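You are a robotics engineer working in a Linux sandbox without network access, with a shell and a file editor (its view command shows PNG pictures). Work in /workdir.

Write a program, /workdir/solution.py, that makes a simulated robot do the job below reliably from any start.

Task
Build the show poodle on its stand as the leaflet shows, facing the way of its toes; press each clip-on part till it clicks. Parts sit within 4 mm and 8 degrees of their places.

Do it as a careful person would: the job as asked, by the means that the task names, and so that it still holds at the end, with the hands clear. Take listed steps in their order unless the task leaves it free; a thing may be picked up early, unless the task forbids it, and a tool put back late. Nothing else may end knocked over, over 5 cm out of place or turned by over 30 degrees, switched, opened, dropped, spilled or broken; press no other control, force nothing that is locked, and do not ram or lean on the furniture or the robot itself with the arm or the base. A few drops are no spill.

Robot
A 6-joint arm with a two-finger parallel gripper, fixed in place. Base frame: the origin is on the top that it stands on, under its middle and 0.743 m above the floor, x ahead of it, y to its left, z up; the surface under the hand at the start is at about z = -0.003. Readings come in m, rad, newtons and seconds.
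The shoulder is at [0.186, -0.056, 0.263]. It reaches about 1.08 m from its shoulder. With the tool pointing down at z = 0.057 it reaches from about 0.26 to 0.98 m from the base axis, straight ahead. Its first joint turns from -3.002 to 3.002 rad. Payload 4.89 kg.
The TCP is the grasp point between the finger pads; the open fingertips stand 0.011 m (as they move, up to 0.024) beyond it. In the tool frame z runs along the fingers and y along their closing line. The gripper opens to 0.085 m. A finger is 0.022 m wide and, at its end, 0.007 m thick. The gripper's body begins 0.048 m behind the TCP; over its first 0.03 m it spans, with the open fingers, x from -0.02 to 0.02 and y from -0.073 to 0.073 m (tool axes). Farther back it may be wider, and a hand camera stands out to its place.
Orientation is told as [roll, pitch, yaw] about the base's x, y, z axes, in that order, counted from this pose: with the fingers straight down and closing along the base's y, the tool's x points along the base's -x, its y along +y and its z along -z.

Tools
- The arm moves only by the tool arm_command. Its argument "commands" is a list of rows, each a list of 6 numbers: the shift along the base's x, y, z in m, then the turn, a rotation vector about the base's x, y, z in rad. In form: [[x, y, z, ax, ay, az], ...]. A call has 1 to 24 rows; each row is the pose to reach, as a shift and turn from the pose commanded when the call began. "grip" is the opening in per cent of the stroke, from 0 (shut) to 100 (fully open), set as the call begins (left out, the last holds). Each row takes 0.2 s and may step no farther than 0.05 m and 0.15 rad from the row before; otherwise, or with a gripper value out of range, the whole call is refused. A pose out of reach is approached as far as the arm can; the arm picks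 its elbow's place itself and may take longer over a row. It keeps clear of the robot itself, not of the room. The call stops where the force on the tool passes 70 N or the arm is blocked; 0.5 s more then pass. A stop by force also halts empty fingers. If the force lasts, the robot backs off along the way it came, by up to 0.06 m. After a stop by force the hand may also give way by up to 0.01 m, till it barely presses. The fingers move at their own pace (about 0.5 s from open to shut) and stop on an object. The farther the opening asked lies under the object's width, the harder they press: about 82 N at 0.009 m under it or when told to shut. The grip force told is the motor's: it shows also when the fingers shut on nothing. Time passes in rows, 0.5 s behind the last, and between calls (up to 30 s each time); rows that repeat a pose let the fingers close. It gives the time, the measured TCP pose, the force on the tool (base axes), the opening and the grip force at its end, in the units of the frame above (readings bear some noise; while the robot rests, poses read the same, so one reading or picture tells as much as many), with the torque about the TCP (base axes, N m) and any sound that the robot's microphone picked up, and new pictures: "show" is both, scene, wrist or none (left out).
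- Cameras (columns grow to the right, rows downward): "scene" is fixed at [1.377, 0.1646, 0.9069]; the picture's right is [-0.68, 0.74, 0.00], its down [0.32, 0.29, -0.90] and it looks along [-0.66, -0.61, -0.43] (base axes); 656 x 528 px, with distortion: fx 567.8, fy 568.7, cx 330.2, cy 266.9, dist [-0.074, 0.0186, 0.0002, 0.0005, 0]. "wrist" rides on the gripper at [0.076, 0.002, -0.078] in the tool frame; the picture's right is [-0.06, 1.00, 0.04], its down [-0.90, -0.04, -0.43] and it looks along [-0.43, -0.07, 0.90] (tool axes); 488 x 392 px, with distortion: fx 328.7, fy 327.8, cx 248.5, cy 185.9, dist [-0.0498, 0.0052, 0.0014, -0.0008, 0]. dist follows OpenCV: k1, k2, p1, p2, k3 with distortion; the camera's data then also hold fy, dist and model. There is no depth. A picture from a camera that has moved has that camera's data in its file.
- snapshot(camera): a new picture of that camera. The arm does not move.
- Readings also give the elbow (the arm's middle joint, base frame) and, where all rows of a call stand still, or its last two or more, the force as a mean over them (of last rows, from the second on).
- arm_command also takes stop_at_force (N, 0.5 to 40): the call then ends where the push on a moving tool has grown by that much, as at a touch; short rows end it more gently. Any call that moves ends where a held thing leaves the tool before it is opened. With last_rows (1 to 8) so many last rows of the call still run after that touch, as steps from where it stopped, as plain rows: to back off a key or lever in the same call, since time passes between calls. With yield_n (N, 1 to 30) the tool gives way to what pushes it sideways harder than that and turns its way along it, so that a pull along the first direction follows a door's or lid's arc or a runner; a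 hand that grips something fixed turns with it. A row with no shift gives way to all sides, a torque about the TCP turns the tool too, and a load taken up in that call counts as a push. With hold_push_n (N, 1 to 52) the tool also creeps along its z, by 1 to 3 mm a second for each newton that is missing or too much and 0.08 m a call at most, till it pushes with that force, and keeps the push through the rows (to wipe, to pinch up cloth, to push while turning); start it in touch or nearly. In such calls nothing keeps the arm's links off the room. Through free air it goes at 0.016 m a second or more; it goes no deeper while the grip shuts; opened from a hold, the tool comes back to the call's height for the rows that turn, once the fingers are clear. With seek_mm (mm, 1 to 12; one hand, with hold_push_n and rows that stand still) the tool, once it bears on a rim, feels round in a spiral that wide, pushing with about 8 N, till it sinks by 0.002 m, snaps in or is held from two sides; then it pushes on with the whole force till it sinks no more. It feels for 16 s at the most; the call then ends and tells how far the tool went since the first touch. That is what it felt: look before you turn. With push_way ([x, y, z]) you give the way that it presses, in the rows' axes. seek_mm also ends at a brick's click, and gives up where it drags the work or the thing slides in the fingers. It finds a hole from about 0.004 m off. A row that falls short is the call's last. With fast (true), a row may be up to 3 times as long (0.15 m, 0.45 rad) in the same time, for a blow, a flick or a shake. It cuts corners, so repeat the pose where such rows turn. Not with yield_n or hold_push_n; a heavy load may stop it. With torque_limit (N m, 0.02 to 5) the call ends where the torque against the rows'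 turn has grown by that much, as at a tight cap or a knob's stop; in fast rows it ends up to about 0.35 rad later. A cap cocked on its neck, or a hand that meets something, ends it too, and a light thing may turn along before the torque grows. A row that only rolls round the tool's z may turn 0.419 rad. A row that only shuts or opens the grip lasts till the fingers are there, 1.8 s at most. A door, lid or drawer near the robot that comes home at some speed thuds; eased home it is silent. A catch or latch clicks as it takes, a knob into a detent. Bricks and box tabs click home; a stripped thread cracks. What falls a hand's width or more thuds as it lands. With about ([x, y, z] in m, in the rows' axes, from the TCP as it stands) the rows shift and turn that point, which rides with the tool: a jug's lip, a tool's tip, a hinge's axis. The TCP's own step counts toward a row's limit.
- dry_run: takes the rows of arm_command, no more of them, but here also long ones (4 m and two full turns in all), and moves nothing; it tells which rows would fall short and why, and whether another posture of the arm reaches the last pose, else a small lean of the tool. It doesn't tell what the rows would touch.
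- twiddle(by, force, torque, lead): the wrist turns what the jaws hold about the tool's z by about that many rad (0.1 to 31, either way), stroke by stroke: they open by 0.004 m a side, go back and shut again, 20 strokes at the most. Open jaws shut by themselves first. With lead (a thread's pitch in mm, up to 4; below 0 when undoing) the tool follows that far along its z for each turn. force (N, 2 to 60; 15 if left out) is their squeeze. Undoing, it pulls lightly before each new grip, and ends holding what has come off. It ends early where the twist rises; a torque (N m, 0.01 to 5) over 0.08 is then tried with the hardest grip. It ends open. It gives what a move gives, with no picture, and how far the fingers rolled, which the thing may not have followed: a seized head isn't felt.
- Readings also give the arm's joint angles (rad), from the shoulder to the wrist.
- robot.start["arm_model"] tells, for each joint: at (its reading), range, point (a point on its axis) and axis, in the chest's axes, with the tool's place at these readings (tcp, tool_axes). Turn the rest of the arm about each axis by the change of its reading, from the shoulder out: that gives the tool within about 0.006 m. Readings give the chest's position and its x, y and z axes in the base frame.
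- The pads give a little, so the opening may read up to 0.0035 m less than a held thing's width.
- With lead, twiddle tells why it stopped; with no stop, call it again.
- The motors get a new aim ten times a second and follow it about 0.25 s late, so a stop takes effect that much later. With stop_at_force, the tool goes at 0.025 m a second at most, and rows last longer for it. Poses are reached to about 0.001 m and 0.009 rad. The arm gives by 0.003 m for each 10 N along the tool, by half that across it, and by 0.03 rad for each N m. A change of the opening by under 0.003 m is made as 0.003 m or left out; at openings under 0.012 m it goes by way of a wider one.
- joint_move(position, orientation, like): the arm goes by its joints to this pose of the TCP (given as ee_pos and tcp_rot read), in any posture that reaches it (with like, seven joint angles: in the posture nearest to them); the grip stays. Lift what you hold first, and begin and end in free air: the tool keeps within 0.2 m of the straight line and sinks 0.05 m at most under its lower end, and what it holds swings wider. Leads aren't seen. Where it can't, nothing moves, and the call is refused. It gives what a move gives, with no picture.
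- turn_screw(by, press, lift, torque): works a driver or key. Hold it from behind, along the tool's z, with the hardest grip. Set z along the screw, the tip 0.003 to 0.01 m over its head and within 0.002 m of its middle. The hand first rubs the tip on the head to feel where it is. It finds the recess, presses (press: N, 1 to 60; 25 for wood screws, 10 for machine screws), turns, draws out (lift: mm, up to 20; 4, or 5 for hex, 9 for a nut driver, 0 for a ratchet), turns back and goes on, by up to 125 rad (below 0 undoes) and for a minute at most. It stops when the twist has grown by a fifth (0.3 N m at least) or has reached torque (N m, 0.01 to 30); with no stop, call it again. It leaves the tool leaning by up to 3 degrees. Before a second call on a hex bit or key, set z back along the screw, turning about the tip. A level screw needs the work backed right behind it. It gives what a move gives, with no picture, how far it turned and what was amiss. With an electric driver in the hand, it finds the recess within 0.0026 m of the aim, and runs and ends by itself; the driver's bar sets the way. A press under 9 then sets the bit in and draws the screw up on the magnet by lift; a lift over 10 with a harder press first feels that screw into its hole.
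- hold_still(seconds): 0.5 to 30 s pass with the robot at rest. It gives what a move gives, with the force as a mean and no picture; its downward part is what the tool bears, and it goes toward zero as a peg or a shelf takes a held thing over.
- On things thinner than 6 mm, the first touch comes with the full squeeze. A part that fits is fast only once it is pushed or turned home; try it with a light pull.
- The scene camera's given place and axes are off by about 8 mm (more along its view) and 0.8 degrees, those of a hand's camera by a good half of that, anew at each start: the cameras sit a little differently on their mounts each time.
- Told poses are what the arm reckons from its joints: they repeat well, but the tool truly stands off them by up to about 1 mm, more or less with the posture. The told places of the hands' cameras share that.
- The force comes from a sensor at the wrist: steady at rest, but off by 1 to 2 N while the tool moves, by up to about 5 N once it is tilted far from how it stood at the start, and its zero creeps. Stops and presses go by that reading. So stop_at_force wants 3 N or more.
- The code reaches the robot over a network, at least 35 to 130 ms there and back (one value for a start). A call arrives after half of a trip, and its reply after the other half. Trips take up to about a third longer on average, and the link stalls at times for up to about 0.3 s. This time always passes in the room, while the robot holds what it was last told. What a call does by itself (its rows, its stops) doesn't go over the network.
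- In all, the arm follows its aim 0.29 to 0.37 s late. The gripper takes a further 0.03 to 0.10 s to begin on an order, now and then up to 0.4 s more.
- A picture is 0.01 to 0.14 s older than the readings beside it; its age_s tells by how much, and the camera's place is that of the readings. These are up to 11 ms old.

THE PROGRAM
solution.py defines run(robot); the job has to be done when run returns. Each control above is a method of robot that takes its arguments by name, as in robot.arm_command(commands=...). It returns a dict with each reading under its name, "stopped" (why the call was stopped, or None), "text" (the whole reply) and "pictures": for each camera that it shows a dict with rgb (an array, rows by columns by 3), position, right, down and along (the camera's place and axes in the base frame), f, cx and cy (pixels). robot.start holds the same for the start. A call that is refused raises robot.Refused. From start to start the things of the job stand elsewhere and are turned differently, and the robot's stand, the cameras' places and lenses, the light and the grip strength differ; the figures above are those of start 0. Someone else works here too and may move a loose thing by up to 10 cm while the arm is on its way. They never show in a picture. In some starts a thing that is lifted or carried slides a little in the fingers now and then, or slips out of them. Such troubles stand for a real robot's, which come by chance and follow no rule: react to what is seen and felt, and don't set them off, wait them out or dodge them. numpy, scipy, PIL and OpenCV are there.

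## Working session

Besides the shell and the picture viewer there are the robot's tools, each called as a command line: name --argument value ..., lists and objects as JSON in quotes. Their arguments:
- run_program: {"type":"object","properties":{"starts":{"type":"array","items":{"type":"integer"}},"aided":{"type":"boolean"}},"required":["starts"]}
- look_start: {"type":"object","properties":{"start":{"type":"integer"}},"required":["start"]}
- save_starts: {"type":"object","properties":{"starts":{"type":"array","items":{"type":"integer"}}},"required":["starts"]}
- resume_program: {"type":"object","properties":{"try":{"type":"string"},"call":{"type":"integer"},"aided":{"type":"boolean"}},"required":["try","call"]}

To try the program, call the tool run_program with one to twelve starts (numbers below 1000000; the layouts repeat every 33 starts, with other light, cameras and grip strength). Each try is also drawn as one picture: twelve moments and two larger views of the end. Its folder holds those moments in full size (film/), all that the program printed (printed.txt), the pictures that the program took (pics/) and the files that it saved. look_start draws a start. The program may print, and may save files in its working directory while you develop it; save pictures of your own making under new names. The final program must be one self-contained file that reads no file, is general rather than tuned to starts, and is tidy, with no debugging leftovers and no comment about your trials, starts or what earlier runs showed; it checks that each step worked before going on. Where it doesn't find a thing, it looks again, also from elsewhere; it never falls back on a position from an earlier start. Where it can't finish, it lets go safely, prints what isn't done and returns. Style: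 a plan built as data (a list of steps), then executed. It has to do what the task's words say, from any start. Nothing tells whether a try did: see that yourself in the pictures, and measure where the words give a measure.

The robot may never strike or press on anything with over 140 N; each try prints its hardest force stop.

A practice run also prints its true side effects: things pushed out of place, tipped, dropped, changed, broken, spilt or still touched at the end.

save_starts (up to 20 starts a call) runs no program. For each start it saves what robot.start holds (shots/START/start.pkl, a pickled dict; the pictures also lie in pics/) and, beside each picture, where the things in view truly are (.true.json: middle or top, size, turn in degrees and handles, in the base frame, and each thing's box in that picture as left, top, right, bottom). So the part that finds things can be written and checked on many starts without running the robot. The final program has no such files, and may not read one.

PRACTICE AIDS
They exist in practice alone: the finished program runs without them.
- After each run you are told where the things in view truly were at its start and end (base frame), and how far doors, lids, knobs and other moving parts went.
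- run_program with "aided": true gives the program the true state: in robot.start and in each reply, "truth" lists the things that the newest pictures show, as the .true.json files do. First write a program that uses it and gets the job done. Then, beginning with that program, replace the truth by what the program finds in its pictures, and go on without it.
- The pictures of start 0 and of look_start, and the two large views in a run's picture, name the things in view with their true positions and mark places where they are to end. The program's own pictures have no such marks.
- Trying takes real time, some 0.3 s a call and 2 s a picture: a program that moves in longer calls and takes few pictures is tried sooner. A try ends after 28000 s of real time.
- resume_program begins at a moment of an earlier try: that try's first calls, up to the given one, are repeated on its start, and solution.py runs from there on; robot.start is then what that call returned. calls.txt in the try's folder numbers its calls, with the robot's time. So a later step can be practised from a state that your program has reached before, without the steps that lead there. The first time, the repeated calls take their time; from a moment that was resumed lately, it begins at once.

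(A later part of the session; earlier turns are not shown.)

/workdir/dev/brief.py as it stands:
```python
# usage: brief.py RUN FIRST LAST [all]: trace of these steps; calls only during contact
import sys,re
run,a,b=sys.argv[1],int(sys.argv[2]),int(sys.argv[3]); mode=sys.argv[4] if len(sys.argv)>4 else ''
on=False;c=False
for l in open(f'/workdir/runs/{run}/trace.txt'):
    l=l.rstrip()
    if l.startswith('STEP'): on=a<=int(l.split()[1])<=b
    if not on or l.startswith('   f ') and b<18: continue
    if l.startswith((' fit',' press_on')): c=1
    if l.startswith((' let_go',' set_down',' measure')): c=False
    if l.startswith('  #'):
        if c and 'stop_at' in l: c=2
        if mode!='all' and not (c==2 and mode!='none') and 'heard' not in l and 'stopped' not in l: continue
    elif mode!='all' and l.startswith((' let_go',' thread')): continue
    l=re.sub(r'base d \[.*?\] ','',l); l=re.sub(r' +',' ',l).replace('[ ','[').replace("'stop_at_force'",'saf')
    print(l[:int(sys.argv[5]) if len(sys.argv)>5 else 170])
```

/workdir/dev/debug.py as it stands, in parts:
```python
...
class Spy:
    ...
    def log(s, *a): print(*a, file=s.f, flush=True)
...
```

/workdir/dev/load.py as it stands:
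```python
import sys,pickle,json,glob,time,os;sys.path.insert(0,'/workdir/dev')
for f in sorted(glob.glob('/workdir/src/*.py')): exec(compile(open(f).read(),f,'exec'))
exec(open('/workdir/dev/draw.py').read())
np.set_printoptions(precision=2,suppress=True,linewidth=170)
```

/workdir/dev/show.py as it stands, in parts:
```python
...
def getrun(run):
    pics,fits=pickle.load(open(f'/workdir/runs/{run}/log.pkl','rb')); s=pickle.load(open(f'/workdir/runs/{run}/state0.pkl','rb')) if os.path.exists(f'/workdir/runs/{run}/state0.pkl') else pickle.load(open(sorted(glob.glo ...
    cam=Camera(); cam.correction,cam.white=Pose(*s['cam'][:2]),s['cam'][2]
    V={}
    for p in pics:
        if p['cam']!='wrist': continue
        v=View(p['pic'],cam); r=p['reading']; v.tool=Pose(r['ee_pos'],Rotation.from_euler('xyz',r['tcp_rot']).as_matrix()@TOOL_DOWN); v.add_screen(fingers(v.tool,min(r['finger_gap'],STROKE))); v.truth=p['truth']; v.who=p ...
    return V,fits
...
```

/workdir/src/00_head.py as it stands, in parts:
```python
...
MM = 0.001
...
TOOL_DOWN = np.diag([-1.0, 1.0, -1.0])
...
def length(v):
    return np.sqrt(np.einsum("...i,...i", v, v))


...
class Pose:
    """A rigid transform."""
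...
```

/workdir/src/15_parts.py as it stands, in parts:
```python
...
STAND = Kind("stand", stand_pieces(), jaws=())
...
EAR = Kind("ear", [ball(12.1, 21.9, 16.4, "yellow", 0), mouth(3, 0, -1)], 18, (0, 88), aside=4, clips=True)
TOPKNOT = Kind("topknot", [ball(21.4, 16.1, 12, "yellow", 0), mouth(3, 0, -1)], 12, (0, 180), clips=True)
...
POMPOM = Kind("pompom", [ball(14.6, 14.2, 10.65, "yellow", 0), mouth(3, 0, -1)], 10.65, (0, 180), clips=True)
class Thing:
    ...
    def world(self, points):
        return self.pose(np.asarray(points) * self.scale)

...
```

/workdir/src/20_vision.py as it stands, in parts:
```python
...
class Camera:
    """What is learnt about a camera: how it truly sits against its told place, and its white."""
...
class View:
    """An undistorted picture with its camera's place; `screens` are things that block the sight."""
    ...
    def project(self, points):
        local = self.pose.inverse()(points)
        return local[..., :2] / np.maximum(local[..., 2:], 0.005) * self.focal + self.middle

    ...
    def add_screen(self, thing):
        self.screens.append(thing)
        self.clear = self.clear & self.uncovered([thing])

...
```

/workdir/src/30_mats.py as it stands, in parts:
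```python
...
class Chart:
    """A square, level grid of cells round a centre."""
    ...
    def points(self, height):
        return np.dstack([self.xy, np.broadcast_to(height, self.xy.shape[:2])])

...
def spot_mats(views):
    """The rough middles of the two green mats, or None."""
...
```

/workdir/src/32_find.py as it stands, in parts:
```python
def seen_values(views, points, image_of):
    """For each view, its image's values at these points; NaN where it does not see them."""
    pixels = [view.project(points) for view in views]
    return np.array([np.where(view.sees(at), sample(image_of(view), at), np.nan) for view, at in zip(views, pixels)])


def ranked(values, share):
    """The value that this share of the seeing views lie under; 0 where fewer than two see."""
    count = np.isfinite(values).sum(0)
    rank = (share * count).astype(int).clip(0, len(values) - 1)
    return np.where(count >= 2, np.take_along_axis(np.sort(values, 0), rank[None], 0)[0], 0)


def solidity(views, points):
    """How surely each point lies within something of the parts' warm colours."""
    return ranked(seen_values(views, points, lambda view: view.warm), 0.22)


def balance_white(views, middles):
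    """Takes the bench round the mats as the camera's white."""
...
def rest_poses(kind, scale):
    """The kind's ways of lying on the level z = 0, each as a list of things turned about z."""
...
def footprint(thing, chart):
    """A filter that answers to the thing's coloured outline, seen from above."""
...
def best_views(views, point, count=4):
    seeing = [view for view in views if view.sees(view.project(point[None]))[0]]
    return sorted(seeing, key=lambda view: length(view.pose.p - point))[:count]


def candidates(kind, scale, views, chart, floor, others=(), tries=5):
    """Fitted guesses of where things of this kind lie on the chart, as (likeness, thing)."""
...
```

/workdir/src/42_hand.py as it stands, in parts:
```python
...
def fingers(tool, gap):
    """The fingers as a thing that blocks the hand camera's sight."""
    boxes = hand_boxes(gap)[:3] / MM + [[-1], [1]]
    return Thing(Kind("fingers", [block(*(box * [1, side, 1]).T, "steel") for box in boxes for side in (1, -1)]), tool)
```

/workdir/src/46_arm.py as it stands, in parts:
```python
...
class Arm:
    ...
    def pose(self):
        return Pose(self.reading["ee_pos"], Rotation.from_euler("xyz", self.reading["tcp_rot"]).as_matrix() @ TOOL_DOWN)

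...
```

run_program --starts '[1,2,3,4,7,9,25,28,29,32]' --aided true

```text
start 1: the program ran to its end; ended at 1691 s after 1192 calls; force stops 0; side effects: none; picture: runs/019_start1/film.png
truly, at the start (base frame, m): poodle stand middle [0.376, -0.517, 0.032], turned -166.0 degrees; ankle cuff middle [0.273, -0.874, 0.015], turned -123.0 degrees; ankle cuff middle [0.28, -0.821, 0.015], turned -141.0 degrees; ankle cuff middle [0.346, -0.794, 0.015], turned 155.0 degrees; ankle cuff middle [0.363, -0.741, 0.015], turned 115.0 degrees; poodle body middle [0.43, -0.82, 0.056], turned -123.0 degrees; poodle neck middle [0.493, -0.2, 0.022], turned -173.0 degrees; mane ring middle [0.546, -0.202, 0.013], turned 128.0 degrees; model collar middle [0.508, -0.306, 0.007], turned -95.0 degrees; foreleg middle [0.237, -0.681, 0.004], turned 142.0 degrees; foreleg middle [0.31, -0.66, 0.008], turned 151.0 degrees; hind leg middle [0.248, -0.76, 0.015], turned -32.0 degrees; hind leg middle [0.182, -0.738, 0.007], turned 71.0 degrees; poodle head middle [0.417, -0.32, 0.026], turned -141.0 degrees; poodle ear middle [0.25, -0.239, 0.005], turned 28.0 degrees; poodle ear middle [0.313, -0.277, 0.02], turned -165.0 degrees
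truly, at the end (base frame, m): poodle stand middle [0.375, -0.515, 0.032], turned -167.0 degrees; ankle cuff middle [0.32, -0.51, 0.038], turned -108.0 degrees; ankle cuff middle [0.422, -0.486, 0.038], turned -153.0 degrees; ankle cuff middle [0.328, -0.544, 0.038], turned 126.0 degrees; ankle cuff middle [0.429, -0.521, 0.038], turned 144.0 degrees; poodle body middle [0.374, -0.516, 0.164], turned -167.0 degrees; mane ring middle [0.321, -0.528, 0.174], turned 130.0 degrees; model collar middle [0.321, -0.528, 0.19], turned -118.0 degrees; foreleg middle [0.32, -0.511, 0.086], turned 86.0 degrees; hind leg middle [0.429, -0.52, 0.086], turned -35.0 degrees; hind leg middle [0.422, -0.487, 0.086], turned -159.0 degrees; poodle head middle [0.307, -0.532, 0.228], turned -167.0 degrees; poodle ear middle [0.314, -0.495, 0.224], turned -68.0 degrees; poodle ear middle [0.329, -0.561, 0.225], turned 134.0 degrees; topknot middle [0.322, -0.528, 0.255], turned 113.0 degrees; poodle tail middle [0.413, -0.445, 0.0], turned 87.0 degrees
Not done: tail: there is no way to take it; still to be fitted: tail, pompom

start 2: the program ran to its end; ended at 132 s after 101 calls; force stops 0; side effects: none; picture: runs/019_start2/film.png
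truly, at the start (base frame, m): poodle stand middle [0.591, -0.36, 0.034], turned -40.0 degrees; ankle cuff middle [0.671, -0.555, 0.015], turned -168.0 degrees; ankle cuff middle [0.691, -0.601, 0.015], turned -48.0 degrees; ankle cuff middle [0.64, -0.598, 0.015], turned 175.0 degrees; ankle cuff middle [0.723, -0.472, 0.015], turned 95.0 degrees; poodle body middle [0.834, -0.649, 0.057], turned -4.0 degrees; poodle neck middle [0.421, -0.149, 0.022], turned 54.0 degrees; mane ring middle [0.515, 0.016, 0.011], turned 0.0 degrees; model collar middle [0.616, -0.026, 0.006], turned -66.0 degrees; foreleg middle [0.56, -0.581, 0.01], turned 86.0 degrees; foreleg middle [0.495, -0.652, 0.002], turned 48.0 degrees; hind leg middle [0.542, -0.731, 0.011], turned -171.0 degrees; hind leg middle [0.559, -0.636, 0.014], turned 28.0 degrees; poodle head middle [0.504, -0.12, 0.027], turned -157.0 degrees; poodle ear middle [0.266, -0.141, 0.004], turned 155.0 degrees; poodle ear middle [0.455, -0.049, 0.02], turned -17.0 degrees
truly, at the end (base frame, m): poodle stand middle [0.591, -0.36, 0.034], turned -40.0 degrees; ankle cuff middle [0.671, -0.555, 0.015], turned -168.0 degrees; ankle cuff middle [0.691, -0.601, 0.015], turned -48.0 degrees; ankle cuff middle [0.64, -0.598, 0.015], turned 175.0 degrees; ankle cuff middle [0.723, -0.472, 0.015], turned 95.0 degrees; poodle body middle [0.834, -0.649, 0.057], turned -4.0 degrees; poodle neck middle [0.421, -0.149, 0.022], turned 54.0 degrees; mane ring middle [0.515, 0.016, 0.011], turned 0.0 degrees; model collar middle [0.616, -0.026, 0.006], turned -66.0 degrees; foreleg middle [0.56, -0.581, 0.01], turned 86.0 degrees; foreleg middle [0.495, -0.652, 0.002], turned 48.0 degrees; hind leg middle [0.542, -0.731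, 0.011], turned -171.0 degrees; hind leg middle [0.559, -0.636, 0.014], turned 28.0 degrees; poodle head middle [0.504, -0.12, 0.027], turned -157.0 degrees; poodle ear middle [0.266, -0.141, 0.004], turned 155.0 degrees; poodle ear middle [0.455, -0.049, 0.02], turned -17.0 degrees
Not done: the stand was not found; still to be fitted: ankle cuff, ankle cuff, ankle cuff, ankle cuff, hind leg, hind leg, foreleg, foreleg, body, neck, mane ring, collar, head, ear, ear, topknot, tail, pompom

start 3: the program ran to its end; ended at 1686 s after 1117 calls; force stops 0; side effects: none; picture: runs/019_start3/film.png
truly, at the start (base frame, m): poodle stand middle [0.473, -0.457, 0.037], turned 102.0 degrees; ankle cuff middle [0.626, -0.78, 0.018], turned -14.0 degrees; ankle cuff middle [0.62, -0.831, 0.018], turned 124.0 degrees; ankle cuff middle [0.562, -0.813, 0.018], turned -30.0 degrees; ankle cuff middle [0.551, -0.628, 0.018], turned 92.0 degrees; poodle body middle [0.711, -0.622, 0.059], turned 158.0 degrees; poodle neck middle [0.426, -0.187, 0.025], turned -138.0 degrees; mane ring middle [0.381, -0.087, 0.015], turned 7.0 degrees; model collar middle [0.446, -0.268, 0.009], turned 176.0 degrees; foreleg middle [0.451, -0.85, 0.01], turned -15.0 degrees; foreleg middle [0.49, -0.742, 0.014], turned -71.0 degrees; hind leg middle [0.421, -0.787, 0.009], turned -81.0 degrees; hind leg middle [0.419, -0.589, 0.009], turned 103.0 degrees; poodle head middle [0.516, -0.163, 0.03], turned 160.0 degrees; poodle ear middle [0.301, -0.112, 0.007], turned 113.0 degrees; poodle ear middle [0.399, -0.153, 0.016], turned 67.0 degrees
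truly, at the end (base frame, m): poodle stand middle [0.473, -0.457, 0.037], turned 103.0 degrees; ankle cuff middle [0.442, -0.405, 0.043], turned 123.0 degrees; ankle cuff middle [0.478, -0.397, 0.043], turned 32.0 degrees; ankle cuff middle [0.502, -0.508, 0.043], turned -133.0 degrees; ankle cuff middle [0.467, -0.516, 0.043], turned 17.0 degrees; poodle body middle [0.472, -0.454, 0.18], turned 103.0 degrees; mane ring middle [0.459, -0.398, 0.191], turned 18.0 degrees; model collar middle [0.46, -0.398, 0.208], turned 165.0 degrees; foreleg middle [0.478, -0.397, 0.096], turned -117.0 degrees; foreleg middle [0.442, -0.405, 0.096], turned -16.0 degrees; hind leg middle [0.503, -0.508, 0.096], turned 38.0 degrees; hind leg middle [0.467, -0.516, 0.096], turned 2.0 degrees; poodle head middle [0.456, -0.381, 0.25], turned 102.0 degrees; poodle ear middle [0.496, -0.39, 0.246], turned -138.0 degrees; poodle ear middle [0.423, -0.405, 0.247], turned 11.0 degrees; topknot middle [0.637, -0.183, 0.01], turned -101.0 degrees
Not done: no topknot was found; still to be fitted: topknot, tail, pompom

start 4: the program ran to its end; ended at 2047 s after 1414 calls; force stops 0; side effects: none; picture: runs/019_start4/film.png
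truly, at the start (base frame, m): poodle stand middle [0.498, -0.367, 0.036], turned 94.0 degrees; ankle cuff middle [0.705, -0.742, 0.012], turned 118.0 degrees; ankle cuff middle [0.607, -0.548, 0.017], turned 5.0 degrees; ankle cuff middle [0.581, -0.596, 0.017], turned -86.0 degrees; ankle cuff middle [0.473, -0.11, 0.017], turned -63.0 degrees; poodle body middle [0.737, -0.635, 0.058], turned 10.0 degrees; poodle neck middle [0.398, -0.109, 0.024], turned -110.0 degrees; mane ring middle [0.408, -0.027, 0.014], turned 152.0 degrees; model collar middle [0.537, -0.011, 0.009], turned -40.0 degrees; foreleg middle [0.559, -0.667, 0.013], turned 121.0 degrees; foreleg middle [0.372, -0.657, 0.005], turned 116.0 degrees; hind leg middle [0.362, -0.748, 0.009], turned -52.0 degrees; hind leg middle [0.534, -0.73, 0.017], turned 8.0 degrees; poodle head middle [0.561, -0.101, 0.029], turned -31.0 degrees; poodle ear middle [0.339, -0.06, 0.007], turned -98.0 degrees; poodle ear middle [0.471, -0.21, 0.015], turned 17.0 degrees
truly, at the end (base frame, m): poodle stand middle [0.498, -0.36, 0.036], turned 92.0 degrees; ankle cuff middle [0.514, -0.304, 0.042], turned 9.0 degrees; ankle cuff middle [0.517, -0.415, 0.042], turned -40.0 degrees; ankle cuff middle [0.478, -0.305, 0.042], turned 95.0 degrees; ankle cuff middle [0.481, -0.416, 0.042], turned 163.0 degrees; poodle body middle [0.497, -0.358, 0.177], turned 92.0 degrees; mane ring middle [0.495, -0.3, 0.187], turned -175.0 degrees; model collar middle [0.494, -0.3, 0.204], turned -40.0 degrees; foreleg middle [0.514, -0.304, 0.093], turned -28.0 degrees; foreleg middle [0.478, -0.305, 0.093], turned -12.0 degrees; hind leg middle [0.481, -0.416, 0.093], turned -97.0 degrees; hind leg middle [0.518, -0.415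, 0.093], turned -17.0 degrees; poodle head middle [0.492, -0.285, 0.245], turned 103.0 degrees; poodle ear middle [0.361, -0.219, 0.007], turned -6.0 degrees; poodle ear middle [0.46, -0.309, 0.241], turned -13.0 degrees; topknot middle [0.63, 0.047, 0.009], turned 149.0 degrees
Not done: no ear was found; still to be fitted: ear, topknot, tail, pompom

start 7: the program ran to its end; ended at 1882 s after 1327 calls; force stops 0; side effects: none; picture: runs/019_start7/film.png
truly, at the start (base frame, m): poodle stand middle [0.5, -0.442, 0.036], turned -154.0 degrees; ankle cuff middle [0.512, -0.843, 0.017], turned 150.0 degrees; ankle cuff middle [0.358, -0.206, 0.017], turned -57.0 degrees; ankle cuff middle [0.526, -0.654, 0.017], turned 38.0 degrees; poodle body middle [0.634, -0.7, 0.062], turned -68.0 degrees; poodle neck middle [0.637, -0.13, 0.016], turned 179.0 degrees; mane ring middle [0.557, -0.128, 0.014], turned -60.0 degrees; model collar middle [0.602, -0.238, 0.008], turned -132.0 degrees; foreleg middle [0.456, -0.7, 0.013], turned -57.0 degrees; foreleg middle [0.43, -0.736, 0.013], turned -56.0 degrees; hind leg middle [0.354, -0.787, 0.009], turned 171.0 degrees; hind leg middle [0.303, -0.874, 0.009], turned 133.0 degrees; poodle head middle [0.502, -0.29, 0.029], turned -147.0 degrees; poodle ear middle [0.23, -0.193, 0.006], turned -125.0 degrees; poodle ear middle [0.378, -0.285, 0.022], turned 170.0 degrees; topknot middle [0.442, -0.108, 0.017], turned 147.0 degrees
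truly, at the end (base frame, m): poodle stand middle [0.5, -0.441, 0.036], turned -154.0 degrees; ankle cuff middle [0.542, -0.399, 0.042], turned 38.0 degrees; ankle cuff middle [0.559, -0.432, 0.042], turned 84.0 degrees; poodle body middle [0.498, -0.442, 0.18], turned -154.0 degrees; mane ring middle [0.446, -0.468, 0.191], turned -77.0 degrees; model collar middle [0.445, -0.467, 0.208], turned -145.0 degrees; hind leg middle [0.559, -0.433, 0.095], turned -141.0 degrees; hind leg middle [0.542, -0.4, 0.095], turned 97.0 degrees; poodle head middle [0.431, -0.475, 0.249], turned -154.0 degrees; poodle ear middle [0.43, -0.434, 0.246], turned -101.0 degrees; poodle ear middle [0.462, -0.501, 0.246], turned 64.0 degrees; topknot middle [0.446, -0.468, 0.279], turned 108.0 degrees; poodle tail middle [0.562, -0.41, 0.203], turned -124.0 degrees; tail pompon middle [0.609, -0.853, 0.015], turned 46.0 degrees
Not done: no pompom was found; still to be fitted: pompom

start 9: the program ran to its end; ended at 54 s after 39 calls; force stops 0; side effects: none; picture: runs/019_start9/film.png
truly, at the start (base frame, m): poodle stand middle [0.557, -0.297, 0.037], turned 106.0 degrees; ankle cuff middle [0.648, -0.622, 0.019], turned 166.0 degrees; ankle cuff middle [0.504, 0.004, 0.019], turned -169.0 degrees; ankle cuff middle [0.703, -0.447, 0.019], turned 8.0 degrees; ankle cuff middle [0.595, -0.458, 0.019], turned 120.0 degrees; poodle body middle [0.758, -0.628, 0.059], turned 130.0 degrees; poodle neck middle [0.54, -0.117, 0.026], turned -77.0 degrees; mane ring middle [0.404, 0.064, 0.016], turned 131.0 degrees; model collar middle [0.694, -0.063, 0.002], turned -108.0 degrees; foreleg middle [0.494, -0.663, 0.006], turned -32.0 degrees; foreleg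 middle [0.534, -0.494, 0.016], turned -34.0 degrees; hind leg middle [0.584, -0.638, 0.018], turned 20.0 degrees; hind leg middle [0.51, -0.551, 0.015], turned 164.0 degrees; poodle head middle [0.596, -0.019, 0.03], turned -24.0 degrees; poodle ear middle [0.642, -0.089, 0.024], turned 49.0 degrees; poodle ear middle [0.48, -0.064, 0.016], turned -55.0 degrees
truly, at the end (base frame, m): poodle stand middle [0.557, -0.297, 0.037], turned 106.0 degrees; ankle cuff middle [0.648, -0.622, 0.019], turned 166.0 degrees; ankle cuff middle [0.504, 0.004, 0.019], turned -169.0 degrees; ankle cuff middle [0.703, -0.447, 0.019], turned 8.0 degrees; ankle cuff middle [0.595, -0.458, 0.019], turned 120.0 degrees; poodle body middle [0.758, -0.628, 0.059], turned 130.0 degrees; poodle neck middle [0.54, -0.117, 0.026], turned -77.0 degrees; mane ring middle [0.404, 0.064, 0.016], turned 131.0 degrees; model collar middle [0.694, -0.063, 0.002], turned -108.0 degrees; foreleg middle [0.494, -0.663, 0.006], turned -32.0 degrees; foreleg middle [0.534, -0.494, 0.016], turned -34.0 degrees; hind leg middle [0.584, -0.638, 0.018], turned 20.0 degrees; hind leg middle [0.51, -0.551, 0.015], turned 164.0 degrees; poodle head middle [0.596, -0.019, 0.03], turned -24.0 degrees; poodle ear middle [0.642, -0.089, 0.024], turned 49.0 degrees; poodle ear middle [0.48, -0.064, 0.016], turned -55.0 degrees
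Not done: the stand was not found; still to be fitted: ankle cuff, ankle cuff, ankle cuff, ankle cuff, hind leg, hind leg, foreleg, foreleg, body, neck, mane ring, collar, head, ear, ear, topknot, tail, pompom

start 25: the program ran to its end; ended at 92 s after 71 calls; force stops 0; side effects: none; picture: runs/019_start25/film.png
truly, at the start (base frame, m): poodle stand middle [0.506, -0.432, 0.038], turned 101.0 degrees; ankle cuff middle [0.71, -0.717, 0.019], turned 122.0 degrees; ankle cuff middle [0.528, -0.779, 0.019], turned -178.0 degrees; ankle cuff middle [0.531, -0.045, 0.019], turned 51.0 degrees; ankle cuff middle [0.67, -0.6, 0.019], turned -164.0 degrees; poodle body middle [0.641, -0.821, 0.061], turned -83.0 degrees; poodle neck middle [0.616, -0.059, 0.018], turned 176.0 degrees; mane ring middle [0.368, -0.068, 0.016], turned -164.0 degrees; model collar middle [0.423, -0.182, 0.01], turned -94.0 degrees; foreleg middle [0.463, -0.728, 0.017], turned 63.0 degrees; foreleg middle [0.482, -0.592, 0.016], turned -58.0 degrees; hind leg middle [0.409, -0.714, 0.01], turned 158.0 degrees; hind leg middle [0.416, -0.851, 0.01], turned 178.0 degrees; poodle head middle [0.549, -0.185, 0.031], turned -48.0 degrees; poodle ear middle [0.273, -0.211, 0.008], turned -70.0 degrees; poodle ear middle [0.514, -0.237, 0.024], turned 66.0 degrees
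truly, at the end (base frame, m): poodle stand middle [0.506, -0.432, 0.038], turned 101.0 degrees; ankle cuff middle [0.71, -0.717, 0.019], turned 122.0 degrees; ankle cuff middle [0.528, -0.779, 0.019], turned -178.0 degrees; ankle cuff middle [0.531, -0.045, 0.019], turned 51.0 degrees; ankle cuff middle [0.67, -0.6, 0.019], turned -164.0 degrees; poodle body middle [0.641, -0.821, 0.061], turned -83.0 degrees; poodle neck middle [0.616, -0.059, 0.018], turned 176.0 degrees; mane ring middle [0.368, -0.068, 0.016], turned -164.0 degrees; model collar middle [0.423, -0.182, 0.01], turned -94.0 degrees; foreleg middle [0.463, -0.728, 0.017], turned 63.0 degrees; foreleg middle [0.482, -0.592, 0.016], turned -58.0 degrees; hind leg middle [0.409, -0.714, 0.01], turned 158.0 degrees; hind leg middle [0.416, -0.851, 0.01], turned 178.0 degrees; poodle head middle [0.549, -0.185, 0.031], turned -48.0 degrees; poodle ear middle [0.273, -0.211, 0.008], turned -70.0 degrees; poodle ear middle [0.514, -0.237, 0.024], turned 66.0 degrees
Not done: the stand was not found; still to be fitted: ankle cuff, ankle cuff, ankle cuff, ankle cuff, hind leg, hind leg, foreleg, foreleg, body, neck, mane ring, collar, head, ear, ear, topknot, tail, pompom

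start 28: the program ran to its end; ended at 1642 s after 1166 calls; force stops 1, the hardest at 70 N; side effects: none; picture: runs/019_start28/film.png
truly, at the start (base frame, m): poodle stand middle [0.474, -0.352, 0.04], turned 105.0 degrees; ankle cuff middle [0.695, -0.656, 0.021], turned -30.0 degrees; ankle cuff middle [0.566, -0.605, 0.021], turned -41.0 degrees; ankle cuff middle [0.518, -0.593, 0.021], turned -140.0 degrees; ankle cuff middle [0.49, -0.513, 0.021], turned 91.0 degrees; poodle body middle [0.658, -0.51, 0.062], turned 25.0 degrees; poodle neck middle [0.627, -0.166, 0.029], turned 174.0 degrees; mane ring middle [0.569, 0.029, 0.018], turned 142.0 degrees; model collar middle [0.492, 0.019, 0.013], turned 66.0 degrees; foreleg middle [0.485, -0.641, 0.017], turned -86.0 degrees; foreleg middle [0.522, -0.721, 0.018], turned -39.0 degrees; hind leg middle [0.372, -0.753, 0.013], turned -108.0 degrees; hind leg middle [0.465, -0.57, 0.021], turned 128.0 degrees; poodle head middle [0.466, -0.132, 0.033], turned 74.0 degrees; poodle ear middle [0.241, -0.057, 0.011], turned 42.0 degrees; poodle ear middle [0.446, -0.031, 0.019], turned -110.0 degrees
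truly, at the end (base frame, m): poodle stand middle [0.474, -0.352, 0.04], turned 105.0 degrees; ankle cuff middle [0.477, -0.293, 0.046], turned -129.0 degrees; ankle cuff middle [0.441, -0.302, 0.046], turned -51.0 degrees; ankle cuff middle [0.505, -0.402, 0.046], turned -84.0 degrees; ankle cuff middle [0.47, -0.411, 0.046], turned 151.0 degrees; poodle body middle [0.473, -0.351, 0.183], turned 104.0 degrees; poodle neck middle [0.458, -0.295, 0.204], turned 129.0 degrees; mane ring middle [0.459, -0.295, 0.193], turned 178.0 degrees; model collar middle [0.458, -0.294, 0.21], turned 12.0 degrees; foreleg middle [0.442, -0.303, 0.098], turned 14.0 degrees; foreleg middle [0.477, -0.293, 0.098], turned 119.0 degrees; hind leg middle [0.47, -0.411, 0.098], turned -82.0 degrees; hind leg middle [0.506, -0.402, 0.098], turned -150.0 degrees; poodle head middle [0.454, -0.279, 0.251], turned 104.0 degrees; poodle ear middle [0.494, -0.286, 0.248], turned -168.0 degrees; poodle ear middle [0.423, -0.304, 0.248], turned 106.0 degrees
Not done: the collar is out of place

start 29: the program ran to its end; ended at 1702 s after 1137 calls; force stops 0; side effects: none; picture: runs/019_start29/film.png
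truly, at the start (base frame, m): poodle stand middle [0.414, 0.52, 0.033], turned 109.0 degrees; ankle cuff middle [0.796, 0.685, 0.006], turned -99.0 degrees; ankle cuff middle [0.707, 0.617, 0.014], turned -74.0 degrees; ankle cuff middle [0.709, 0.704, 0.014], turned -18.0 degrees; ankle cuff middle [0.076, 0.408, 0.014], turned 98.0 degrees; poodle body middle [0.571, 0.715, 0.054], turned 82.0 degrees; poodle neck middle [0.009, 0.461, 0.021], turned 1.0 degrees; mane ring middle [0.026, 0.53, 0.011], turned -33.0 degrees; model collar middle [0.117, 0.604, 0.006], turned 92.0 degrees; foreleg middle [0.636, 0.484, 0.012], turned 111.0 degrees; foreleg middle [0.769, 0.425, 0.002], turned 63.0 degrees; hind leg middle [0.555, 0.463, 0.014], turned 153.0 degrees; hind leg middle [0.727, 0.384, 0.006], turned -22.0 degrees; poodle head middle [0.118, 0.478, 0.026], turned -58.0 degrees; poodle ear middle [0.216, 0.446, 0.012], turned -111.0 degrees; poodle ear middle [0.118, 0.401, 0.019], turned -2.0 degrees
truly, at the end (base frame, m): poodle stand middle [0.414, 0.52, 0.033], turned 109.0 degrees; ankle cuff middle [0.413, 0.578, 0.038], turned -82.0 degrees; ankle cuff middle [0.449, 0.474, 0.038], turned 134.0 degrees; ankle cuff middle [0.379, 0.566, 0.038], turned -96.0 degrees; ankle cuff middle [0.415, 0.462, 0.038], turned 88.0 degrees; poodle body middle [0.413, 0.522, 0.173], turned 109.0 degrees; poodle neck middle [0.394, 0.575, 0.193], turned -99.0 degrees; mane ring middle [0.395, 0.575, 0.183], turned -76.0 degrees; model collar middle [0.394, 0.576, 0.2], turned 91.0 degrees; foreleg middle [0.379, 0.567, 0.09], turned 7.0 degrees; foreleg middle [0.413, 0.578, 0.09], turned 158.0 degrees; hind leg middle [0.414, 0.462, 0.09], turned 115.0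 degrees; hind leg middle [0.449, 0.474, 0.09], turned -129.0 degrees; poodle head middle [0.389, 0.59, 0.24], turned 111.0 degrees; poodle ear middle [0.428, 0.588, 0.237], turned -135.0 degrees; poodle ear middle [0.361, 0.562, 0.237], turned -166.0 degrees
The poodle is built, and every clip-on part has clicked.

start 32: the program ran to its end; ended at 658 s after 376 calls; force stops 0; side effects: none; picture: runs/019_start32/film.png
truly, at the start (base frame, m): poodle stand middle [0.44, -0.539, 0.041], turned 93.0 degrees; ankle cuff middle [0.356, -0.191, 0.022], turned -174.0 degrees; ankle cuff middle [0.525, -0.748, 0.022], turned -1.0 degrees; ankle cuff middle [0.414, -0.769, 0.022], turned -162.0 degrees; ankle cuff middle [0.397, -0.719, 0.022], turned 86.0 degrees; poodle body middle [0.513, -0.911, 0.064], turned -15.0 degrees; poodle neck middle [0.392, -0.149, 0.029], turned -55.0 degrees; mane ring middle [0.563, -0.178, 0.019], turned -66.0 degrees; model collar middle [0.629, -0.296, 0.004], turned -130.0 degrees; foreleg middle [0.309, -0.817, 0.017], turned -85.0 degrees; foreleg middle [0.148, -0.859, 0.009], turned -80.0 degrees; hind leg middle [0.172, -0.796, 0.013], turned 14.0 degrees; hind leg middle [0.34, -0.754, 0.021], turned -150.0 degrees; poodle head middle [0.444, -0.287, 0.034], turned 118.0 degrees; poodle ear middle [0.373, -0.418, 0.01], turned -88.0 degrees; poodle ear middle [0.504, -0.319, 0.019], turned 105.0 degrees
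truly, at the end (base frame, m): poodle stand middle [0.44, -0.539, 0.041], turned 93.0 degrees; ankle cuff middle [0.424, -0.598, 0.047], turned -161.0 degrees; ankle cuff middle [0.455, -0.48, 0.047], turned -39.0 degrees; ankle cuff middle [0.417, -0.481, 0.047], turned -148.0 degrees; ankle cuff middle [0.462, -0.596, 0.047], turned 47.0 degrees; poodle body middle [0.513, -0.911, 0.064], turned -15.0 degrees; poodle neck middle [0.394, -0.157, 0.029], turned -55.0 degrees; mane ring middle [0.57, -0.191, 0.019], turned -65.0 degrees; model collar middle [0.635, -0.298, 0.004], turned -119.0 degrees; foreleg middle [0.308, -0.815, 0.017], turned -88.0 degrees; foreleg middle [0.145, -0.86, 0.009], turned -161.0 degrees; hind leg middle [0.424, -0.598, 0.101], turned 96.0 degrees; hind leg middle [0.462, -0.596, 0.101], turned -10.0 degrees; poodle head middle [0.447, -0.294, 0.034], turned 119.0 degrees; poodle ear middle [0.373, -0.418, 0.01], turned -88.0 degrees; poodle ear middle [0.516, -0.35, 0.019], turned -83.0 degrees
Not done: foreleg: there is no place to put it down; still to be fitted: foreleg, foreleg, body, neck, mane ring, collar, head, ear, ear, topknot, tail, pompom
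```

```bash
cd /workdir; cut -c1-140 runs/019_start9/trace.txt | tail -32; tail -1 runs/019_start*/trace.txt 2>/dev/null || for f in runs/019_start*/trace.txt; do tail -1 $f; done
```

```text
  #1 pic __init__
  #2 t2 5 [ -0.   0. 142.]  -> [ 213.7 -544.1  400.2] F [0.1, 0.1, -0.5] gap 85.3/0 
  #4 t7 21 [319.7 378.3   2.2] {'grip': 100.0} -> [ 533.3 -165.5  402. ] F [0.3, -0.3, 0.4] gap 85.3/0 
  #5 t10 14 [-18.8 264.1 -34. ] {'grip': 100.0} -> [514.3  98.7 367.9] F [0.5, 0.0, 0.3] gap 85.3/0 
  #6 pic from_above
  #8 t13 11 [134.1 -60.2   2.9] {'grip': 100.0} -> [648.8  38.1 370.6] F [-0.3, 0.1, -0.4] gap 85.3/0 
  #9 pic from_above
  #11 t18 21 [-113.2  -62.2    1. ] {'grip': 100.0} -> [535.9 -24.4 372.3] F [0.7, 0.5, 0.2] gap 85.3/0 
  #12 t20 5 [-16.8  -6.9 -11.6] {'grip': 100.0} -> [518.4 -31.2 360.4] F [0.7, 0.4, 0.7] gap 85.3/0 
  #13 pic from_above
  #15 t24 17 [ 69.6 -89.1   7.4] {'grip': 100.0} -> [ 588.  -120.6  367.5] F [-0.2, -0.1, 0.1] gap 85.3/0 
  #16 pic from_above
  #18 t29 21 [-25.2 -31.4  12.2] {'grip': 100.0} -> [ 563.1 -151.2  380. ] F [0.4, 0.0, 0.2] gap 85.3/0 
  #19 t32 16 [-19.7 -22.6   1.4] {'grip': 100.0} -> [ 543.5 -174.2  381.5] F [0.3, 0.2, 0.0] gap 85.3/0 
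  #20 pic from_above
  #22 t35 9 [ 82.7 -78.1   7.6] {'grip': 100.0} -> [ 626.  -252.3  388.6] F [0.2, 0.4, 0.0] gap 85.3/0 
  #23 pic from_above
  #25 t37 7 [ -18.1 -111.2   -7.4] {'grip': 100.0} -> [ 608.2 -363.7  381.8] F [0.5, 0.4, 0.6] gap 85.3/0 
  #26 pic from_above
  #28 t40 10 [174.7  31.1   1. ] {'grip': 100.0} -> [ 782.4 -332.1  382.3] F [0.0, 0.1, 0.0] gap 85.3/0 
  #29 pic from_above
  #31 t43 12 [-150.9  -59.5  -11.5] {'grip': 100.0} -> [ 631.8 -392.5  371.2] F [0.6, 0.3, 0.0] gap 85.3/0 
  #32 pic from_above
  #34 t48 18 [  65.5 -119.7  -11.2] {'grip': 100.0} -> [ 697.2 -511.9  359.7] F [0.6, 0.3, 0.0] gap 85.3/0 
  #35 pic from_above
  #37 t51 11 [-154.9 -153.8   25.5] {'grip': 100.0} -> [ 542.6 -665.7  385.6] F [0.1, -0.1, -0.5] gap 85.3/0 
  #38 pic from_above
 TROUBLE the stand was not found
  #39 t54 3 [-17.2  27.3  54.4]  -> [ 525.1 -638.2  440. ] F [-0.2, -0.5, -0.2] gap 85.3/0 
END call 39 t 54 cpu 3
END call 1192 t 1690 cpu 179
END call 101 t 132 cpu 9
END call 71 t 92 cpu 6
END call 1166 t 1642 cpu 169
END call 1137 t 1702 cpu 171
END call 1117 t 1686 cpu 148
END call 376 t 658 cpu 237
END call 1414 t 2047 cpu 189
END call 1327 t 1882 cpu 200
END call 39 t 54 cpu 3
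```

```bash
cd /workdir && grep -c "pic from_above" runs/019_start*/trace.txt runs/018*/trace.txt runs/007*/trace.txt | tr '\n' ' '; grep -c "pic look" runs/019_start{2,9,25}/trace.txt; cat src/30_mats.py
```

```text
runs/019_start1/trace.txt:11 runs/019_start2/trace.txt:11 runs/019_start25/trace.txt:11 runs/019_start28/trace.txt:11 runs/019_start29/trace.txt:11 runs/019_start3/trace.txt:11 runs/019_start32/trace.txt:11 runs/019_start4/trace.txt:11 runs/019_start7/trace.txt:12 runs/019_start9/trace.txt:11 runs/018_start1/trace.txt:11 runs/018_start2/trace.txt:11 runs/018_start4/trace.txt:11 runs/018_start7/trace.txt:12 runs/019_start2/trace.txt:20
runs/019_start9/trace.txt:0
runs/019_start25/trace.txt:10
# --------------------------------------------------------------------------- finding things

class Chart:
    """A square, level grid of cells round a centre."""

    def __init__(self, centre, radius, cell):
        self.cell = cell
        line = np.arange(-radius, radius, cell)
        self.xy = np.dstack(np.meshgrid(line + centre[0], line + centre[1]))

    def points(self, height):
        return np.dstack([self.xy, np.broadcast_to(height, self.xy.shape[:2])])

    def disc(self, radius):
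        size = 2 * int(round(radius / self.cell)) + 1
        return cv2.getStructuringElement(cv2.MORPH_ELLIPSE, (size, size))

    def mean(self, values, kernel):
        return cv2.filter2D(values.astype(np.float32), -1, kernel / kernel.sum(), borderType=cv2.BORDER_CONSTANT)

    def peaks(self, score, apart, floor, count):
        """The highest local maxima, as (row, column)."""
        top = ndimage.maximum_filter(score, 2 * int(apart / self.cell) + 1)
        cells = np.argwhere((score == top) & (score > floor))
        return sorted(map(tuple, cells), key=lambda cell: -score[cell])[:count]


def spot_mats(views):
    """The rough middles of the two green mats, or None."""
    chart = Chart((0, 0), 1.3, 0.01)
    points = chart.points(0.0)
    score = np.zeros(points.shape[:2], np.float32)
    inner, ring = chart.disc(0.12), chart.disc(0.24) - np.pad(chart.disc(0.19), 5)
    for view in views:
        pixels = view.project(points)
        seen = view.holds(pixels)
        colour = np.log(sample(cv2.GaussianBlur(view.rgb, (0, 0), 1), pixels) + 8)
        light = colour.mean(2)
        near = seen & (length(chart.xy) < 0.9)
        if near.sum() < 500:
            continue
        colour -= np.median(colour[near & (light >= np.percentile(light[near], 85))], axis=0)
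        red, green, blue = np.moveaxis(colour, 2, 0)
        felt = seen & (green - red > 0.11) & (green - blue > -0.04) & (green < -0.15) & (blue > red)
        bench = seen & (colour.mean(2) > -0.4) & ~felt
        merit = (chart.mean(felt, inner) - chart.mean(felt, ring)) * np.minimum(chart.mean(bench, ring) / 0.35, 1)
        score = np.maximum(score, cv2.GaussianBlur(merit, (0, 0), 3))
    score[(length(chart.xy) < 0.25) | (length(chart.xy) > 1.05)] = 0
    pairs = [pair for pair in itertools.combinations(chart.peaks(score, 0.15, 0.2, 5), 2)
             if 0.45 < length(chart.xy[pair[0]] - chart.xy[pair[1]]) < 0.8]
    if not pairs:
        return None
    return sorted((points[cell] for cell in max(pairs, key=lambda pair: score[pair[0]] * score[pair[1]])), key=length)

grep: runs/007*/trace.txt: No such file or directory
```

```bash
cd /workdir && cat > /tmp/t.py <<'E'
__name__='x'; exec(open('/workdir/dev/show.py').read())
ims=[]
for run in ['019_start9','019_start2','018_start2','019_start25']:
    pics,fits=pickle.load(open(f'/workdir/runs/{run}/log.pkl','rb')); cam=Camera(); V=[]
    for p in pics:
        if p['who'][-2]=='from_above':
            v=View(p['pic'],cam); r=p['reading']; v.tool=Pose(r['ee_pos'],Rotation.from_euler('xyz',r['tcp_rot']).as_matrix()@TOOL_DOWN); v.add_screen(fingers(v.tool,.085)); V.append(v)
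    m=spot_mats(V); balance_white(V,m); print(run,m,cam.white,[round(p['pic']['age_s'],2) for p in pics[:12]])
    ch=Chart((m[0]+m[1])/2,.3,2*MM)
    C=candidates(STAND,1.0,V,ch,0.0); print([(round(s,2),t.pose.p) for s,t in C])
    th=next(rest_poses(STAND,1.0)); main=STAND.pieces[1]
    solid=solidity(V,ch.points(th[0].world(main.centre)[2])).astype(np.float32)
    sc=np.array([cv2.filter2D(solid,-1,footprint(t,ch),borderType=cv2.BORDER_CONSTANT) for t in th]); print(sc.max())
    ims.append(solid)
cv2.imwrite('/tmp/a.png',np.hstack(ims)*255)
E
python3 /tmp/t.py
```

```text
019_start9 [array([ 0.51, -0.03,  0.  ]), array([ 0.67, -0.51,  0.  ])] [1.05 1.   0.95] [0.05, 0.05, 0.04, 0.03, 0.04, 0.05, 0.03, 0.04, 0.03, 0.04, 0.03, 0.03]
[]
0.36804533
019_start2 [array([ 0.51, -0.08,  0.  ]), array([ 0.68, -0.61,  0.  ])] [0.98 1.06 0.96] [0.03, 0.04, 0.03, 0.04, 0.02, 0.04, 0.04, 0.02, 0.04, 0.02, 0.04, 0.03]
[(np.float64(0.12), array([ 0.62, -0.59, -0.01])), (np.float64(0.11), array([ 0.62, -0.59, -0.  ])), (np.float64(0.06), array([ 0.86, -0.58, -0.  ])), (np.float64(0.05), array([ 0.83, -0.61, -0.01])), (np.float64(0.05), array([ 0.83, -0.62, -0.  ])), (np.float64(0.04), array([ 0.86, -0.57, -0.01])), (np.float64(0.02), array([ 0.81, -0.15, -0.  ])), (np.float64(0.02), array([ 0.82, -0.08, -0.01])), (np.float64(0.02), array([ 0.81, -0.15, -0.  ])), (np.float64(0.02), array([ 0.82, -0.08, -0.  ]))]
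0.46849197
018_start2 [array([ 0.51, -0.08,  0.  ]), array([ 0.68, -0.61,  0.  ])] [0.98 1.06 0.96] [0.03, 0.03, 0.03, 0.01, 0.04, 0.03, 0.02, 0.02, 0.03, 0.04, 0.04, 0.02]
[(np.float64(0.53), array([ 0.59, -0.36,  0.  ])), (np.float64(0.42), array([ 0.59, -0.36, -0.  ])), (np.float64(0.13), array([ 0.63, -0.58, -0.01])), (np.float64(0.1), array([ 0.62, -0.59, -0.  ])), (np.float64(0.06), array([ 0.86, -0.58,  0.  ])), (np.float64(0.04), array([ 0.86, -0.57, -0.01])), (np.float64(0.02), array([ 0.83, -0.08, -0.  ])), (np.float64(0.02), array([ 0.83, -0.08, -0.  ])), (np.float64(0.02), array([ 0.81, -0.15, -0.  ])), (np.float64(0.02), array([ 0.82, -0.15, -0.  ]))]
0.46743456
019_start25 [array([ 0.48, -0.17,  0.  ]), array([ 0.58, -0.68,  0.  ])] [1.05 1.01 0.94] [0.03, 0.03, 0.01, 0.02, 0.01, 0.03, 0.03, 0.02, 0.03, 0.04, 0.02, 0.04]
[(np.float64(0.06), array([ 0.69, -0.65, -0.  ])), (np.float64(0.05), array([ 0.69, -0.66, -0.  ]))]
0.4061234[ WARN:0@5.750] global loadsave.cpp:1063 imwrite_ Unsupported depth image for selected encoder is fallbacked to CV_8U.
```

View /tmp/a.png

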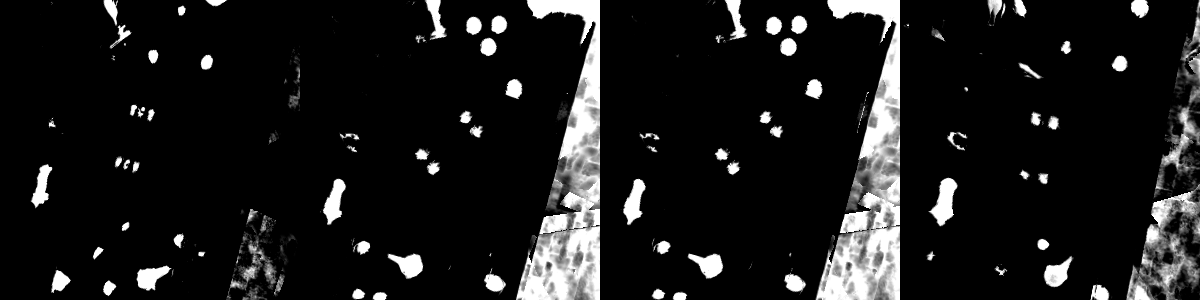

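```bash
cd /workdir && cat >> dev/show.py <<'E'
def tour(run):
    pics,fits=pickle.load(open(f'/workdir/runs/{run}/log.pkl','rb')); cam=Camera(); V=[]; T={}
    for p in pics:
        if p['who'][-2]=='from_above':
            v=View(p['pic'],cam); r=p['reading']; v.tool=Pose(r['ee_pos'],Rotation.from_euler('xyz',r['tcp_rot']).as_matrix()@TOOL_DOWN); v.add_screen(fingers(v.tool,.085)); V.append(v)
            for u in p['truth'] or []: T[u['name']]=u
    return V,T
E
cat > /tmp/t.py <<'E'
__name__='x'; exec(open('/workdir/dev/show.py').read())
for run in [f'019_start{s}' for s in (1,2,3,4,7,9,25,28,29,32)]:
    V,T=tour(run); V=V[-11:]
    m=spot_mats(V); balance_white(V,m); c=np.array(T['poodle stand']['centre'])
    ch=Chart((m[0]+m[1])/2,.3,2*MM); th=next(rest_poses(STAND,1.0)); main=STAND.pieces[1]; FP=[footprint(t,ch) for t in th]
    out=[]
    for share,h in ((.22,0),(.5,0),(.6,0),(.5,.005),(.5,-.01),(.5,.015)):
        solid=ranked(seen_values(V,ch.points(h+th[0].world(main.centre)[2]),lambda v:v.warm),share).astype(np.float32)
        sc=np.array([cv2.filter2D(solid,-1,f,borderType=cv2.BORDER_CONSTANT) for f in FP]).max(0); d=length(ch.xy-c[:2]); off=np.minimum(*(length(ch.xy-x[:2]) for x in m))>.17
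        out.append('%.2f/%.2f'%(sc[d<.02].max(),sc[(d>.03)&off].max()))
    print(run,'from mid',c-(m[0]+m[1])/2,[round(length(c-x),2) for x in m],out)
E
python3 /tmp/t.py
```

```text
019_start1 from mid [0.01 0.04 0.03] [np.float64(0.25), np.float64(0.32)] ['0.58/0.35', '0.75/0.43', '0.76/0.44', '0.68/0.43', '0.80/0.43', '0.50/0.41']
019_start2 from mid [-0.   -0.02  0.03] [np.float64(0.29), np.float64(0.27)] ['0.43/0.47', '0.79/0.60', '0.84/0.62', '0.75/0.58', '0.79/0.65', '0.57/0.53']
019_start3 from mid [-0.07 -0.01  0.04] [np.float64(0.29), np.float64(0.3)] ['0.69/0.46', '0.88/0.56', '0.86/0.55', '0.85/0.56', '0.86/0.56', '0.75/0.52']
019_start4 from mid [-0.06 -0.03  0.04] [np.float64(0.28), np.float64(0.25)] ['0.51/0.39', '0.79/0.52', '0.82/0.54', '0.77/0.52', '0.79/0.52', '0.68/0.53']
019_start7 from mid [-0.01  0.05  0.04] [np.float64(0.23), np.float64(0.32)] ['0.64/0.46', '0.83/0.50', '0.83/0.52', '0.80/0.50', '0.80/0.54', '0.69/0.51']
019_start9 from mid [-0.03 -0.03  0.04] [np.float64(0.27), np.float64(0.24)] ['0.29/0.30', '0.81/0.45', '0.83/0.48', '0.76/0.47', '0.85/0.43', '0.55/0.44']
019_start25 from mid [-0.02 -0.01  0.04] [np.float64(0.27), np.float64(0.26)] ['0.34/0.37', '0.72/0.47', '0.76/0.47', '0.69/0.47', '0.75/0.48', '0.49/0.45']
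019_start28 from mid [-0.06 -0.01  0.04] [np.float64(0.27), np.float64(0.27)] ['0.79/0.54', '0.92/0.56', '0.95/0.56', '0.92/0.56', '0.83/0.56', '0.85/0.56']
019_start29 from mid [ 0.04 -0.04  0.03] [np.float64(0.31), np.float64(0.24)] ['0.53/0.49', '0.77/0.50', '0.75/0.49', '0.74/0.49', '0.77/0.50', '0.66/0.49']
019_start32 from mid [0.   0.   0.04] [np.float64(0.28), np.float64(0.29)] ['0.72/0.56', '0.72/0.60', '0.71/0.62', '0.73/0.59', '0.69/0.58', '0.72/0.60']
```

```bash
cd /workdir && grep -h SURVEY runs/019_start*/trace.txt | cut -c1-130; python3 dev/brief.py 019_start3 15 18 none 150 | head -30; python3 dev/brief.py 019_start7 17 18 none 150 | head -30
```

```text
SURVEY scale 0.9448 bench -6.3 corr [-0.8 -1.6  1.7] [-0.06, -0.15, 0.12] 18 parts 20 pegs
SURVEY scale 1.0218 bench -0.8 corr [-4.2 -5.7  4.3] [-0.35, 0.25, 0.33] 17 parts 21 pegs
SURVEY scale 1.0053 bench -8.1 corr [-2.7 -1.5 -7.8] [0.05, -0.4, -0.04] 18 parts 22 pegs
SURVEY scale 1.0290 bench -4.4 corr [-2.7 -0.9 -1.7] [0.06, -0.17, 0.52] 17 parts 20 pegs
SURVEY scale 1.0599 bench -0.8 corr [-1.5  1.1  2.4] [0.27, 0.2, 0.42] 18 parts 20 pegs
SURVEY scale 1.0094 bench -4.7 corr [-6.6 -0.5 -5.2] [0.04, -0.01, 0.07] 18 parts 20 pegs
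SURVEY scale 1.0319 bench -5.8 corr [ 0.2  1.1 -2.7] [0.08, -0.49, 0.22] 16 parts 24 pegs
STEP 15 topknot call 964 t 1472 cpu 136
 SEARCH topknot [479.3 -175.6 -4.4] 15
END call 1117 t 1686 cpu 148
STEP 17 pompom call 1166 t 1647 cpu 187
 SEARCH pompom [482.9 -212.5 -5.8] 15
END call 1327 t 1882 cpu 200
```

```bash
cd /workdir && grep "^   s" runs/019_start3/trace.txt | cut -c1-110 | tail -5;  grep "^   s" runs/019_start7/trace.txt | cut -c1-110 | awk '{print $2,$3}' | tr '\n' ' '; cat > /tmp/t.py <<'E'
__name__='x'; exec(open('/workdir/dev/show.py').read())
ims=[]
for run,c,kind in (('019_start3',[.637,-.183,.01],TOPKNOT),('019_start7',[.609,-.853,.015],POMPOM),('019_start4',[0.361, -0.219, 0.007],EAR)):
    V,F=getrun(run); c=np.array(c)
    vs=best_views([v for v in V.values() if 'search' in v.who and v.n>900],c,4)
    for v in vs:
        p=v.project(c); im=cv2.getRectSubPix(v.rgb.clip(0,255).astype(np.uint8),(100,100),tuple(map(float,p))); ims.append(cv2.resize(im[...,::-1],None,fx=3,fy=3,interpolation=cv2.INTER_CUBIC))
cv2.imwrite('/tmp/a.png',np.vstack([np.hstack(ims[i:i+4]) for i in range(0,len(ims),4)]))
E
python3 /tmp/t.py
```

```text
   s tail [431.7  29.9   2.4] tilt 93 
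   s foreleg [ 488.8 -741.2   14.8] tilt 87 err [-1.2  0.8  0.8] truetilt 87
   s mane ring [380.7 -86.1  16. ] tilt 1 err [-0.3  0.9  1. ] truetilt 0
   s foreleg [ 451.2 -849.9   11.2] tilt 99 err [0.2 0.1 1.2] truetilt 100
   s body [ 711.  -621.3   59.9] tilt 4 err [-0.   0.7  0.9] truetilt 4
stand [ ear [ collar [ tail [ head [ foreleg [ hind leg neck [ body [ foreleg [ hind leg topknot [ ear [ mane ring ankle cuff ankle cuff ankle cuff 
```

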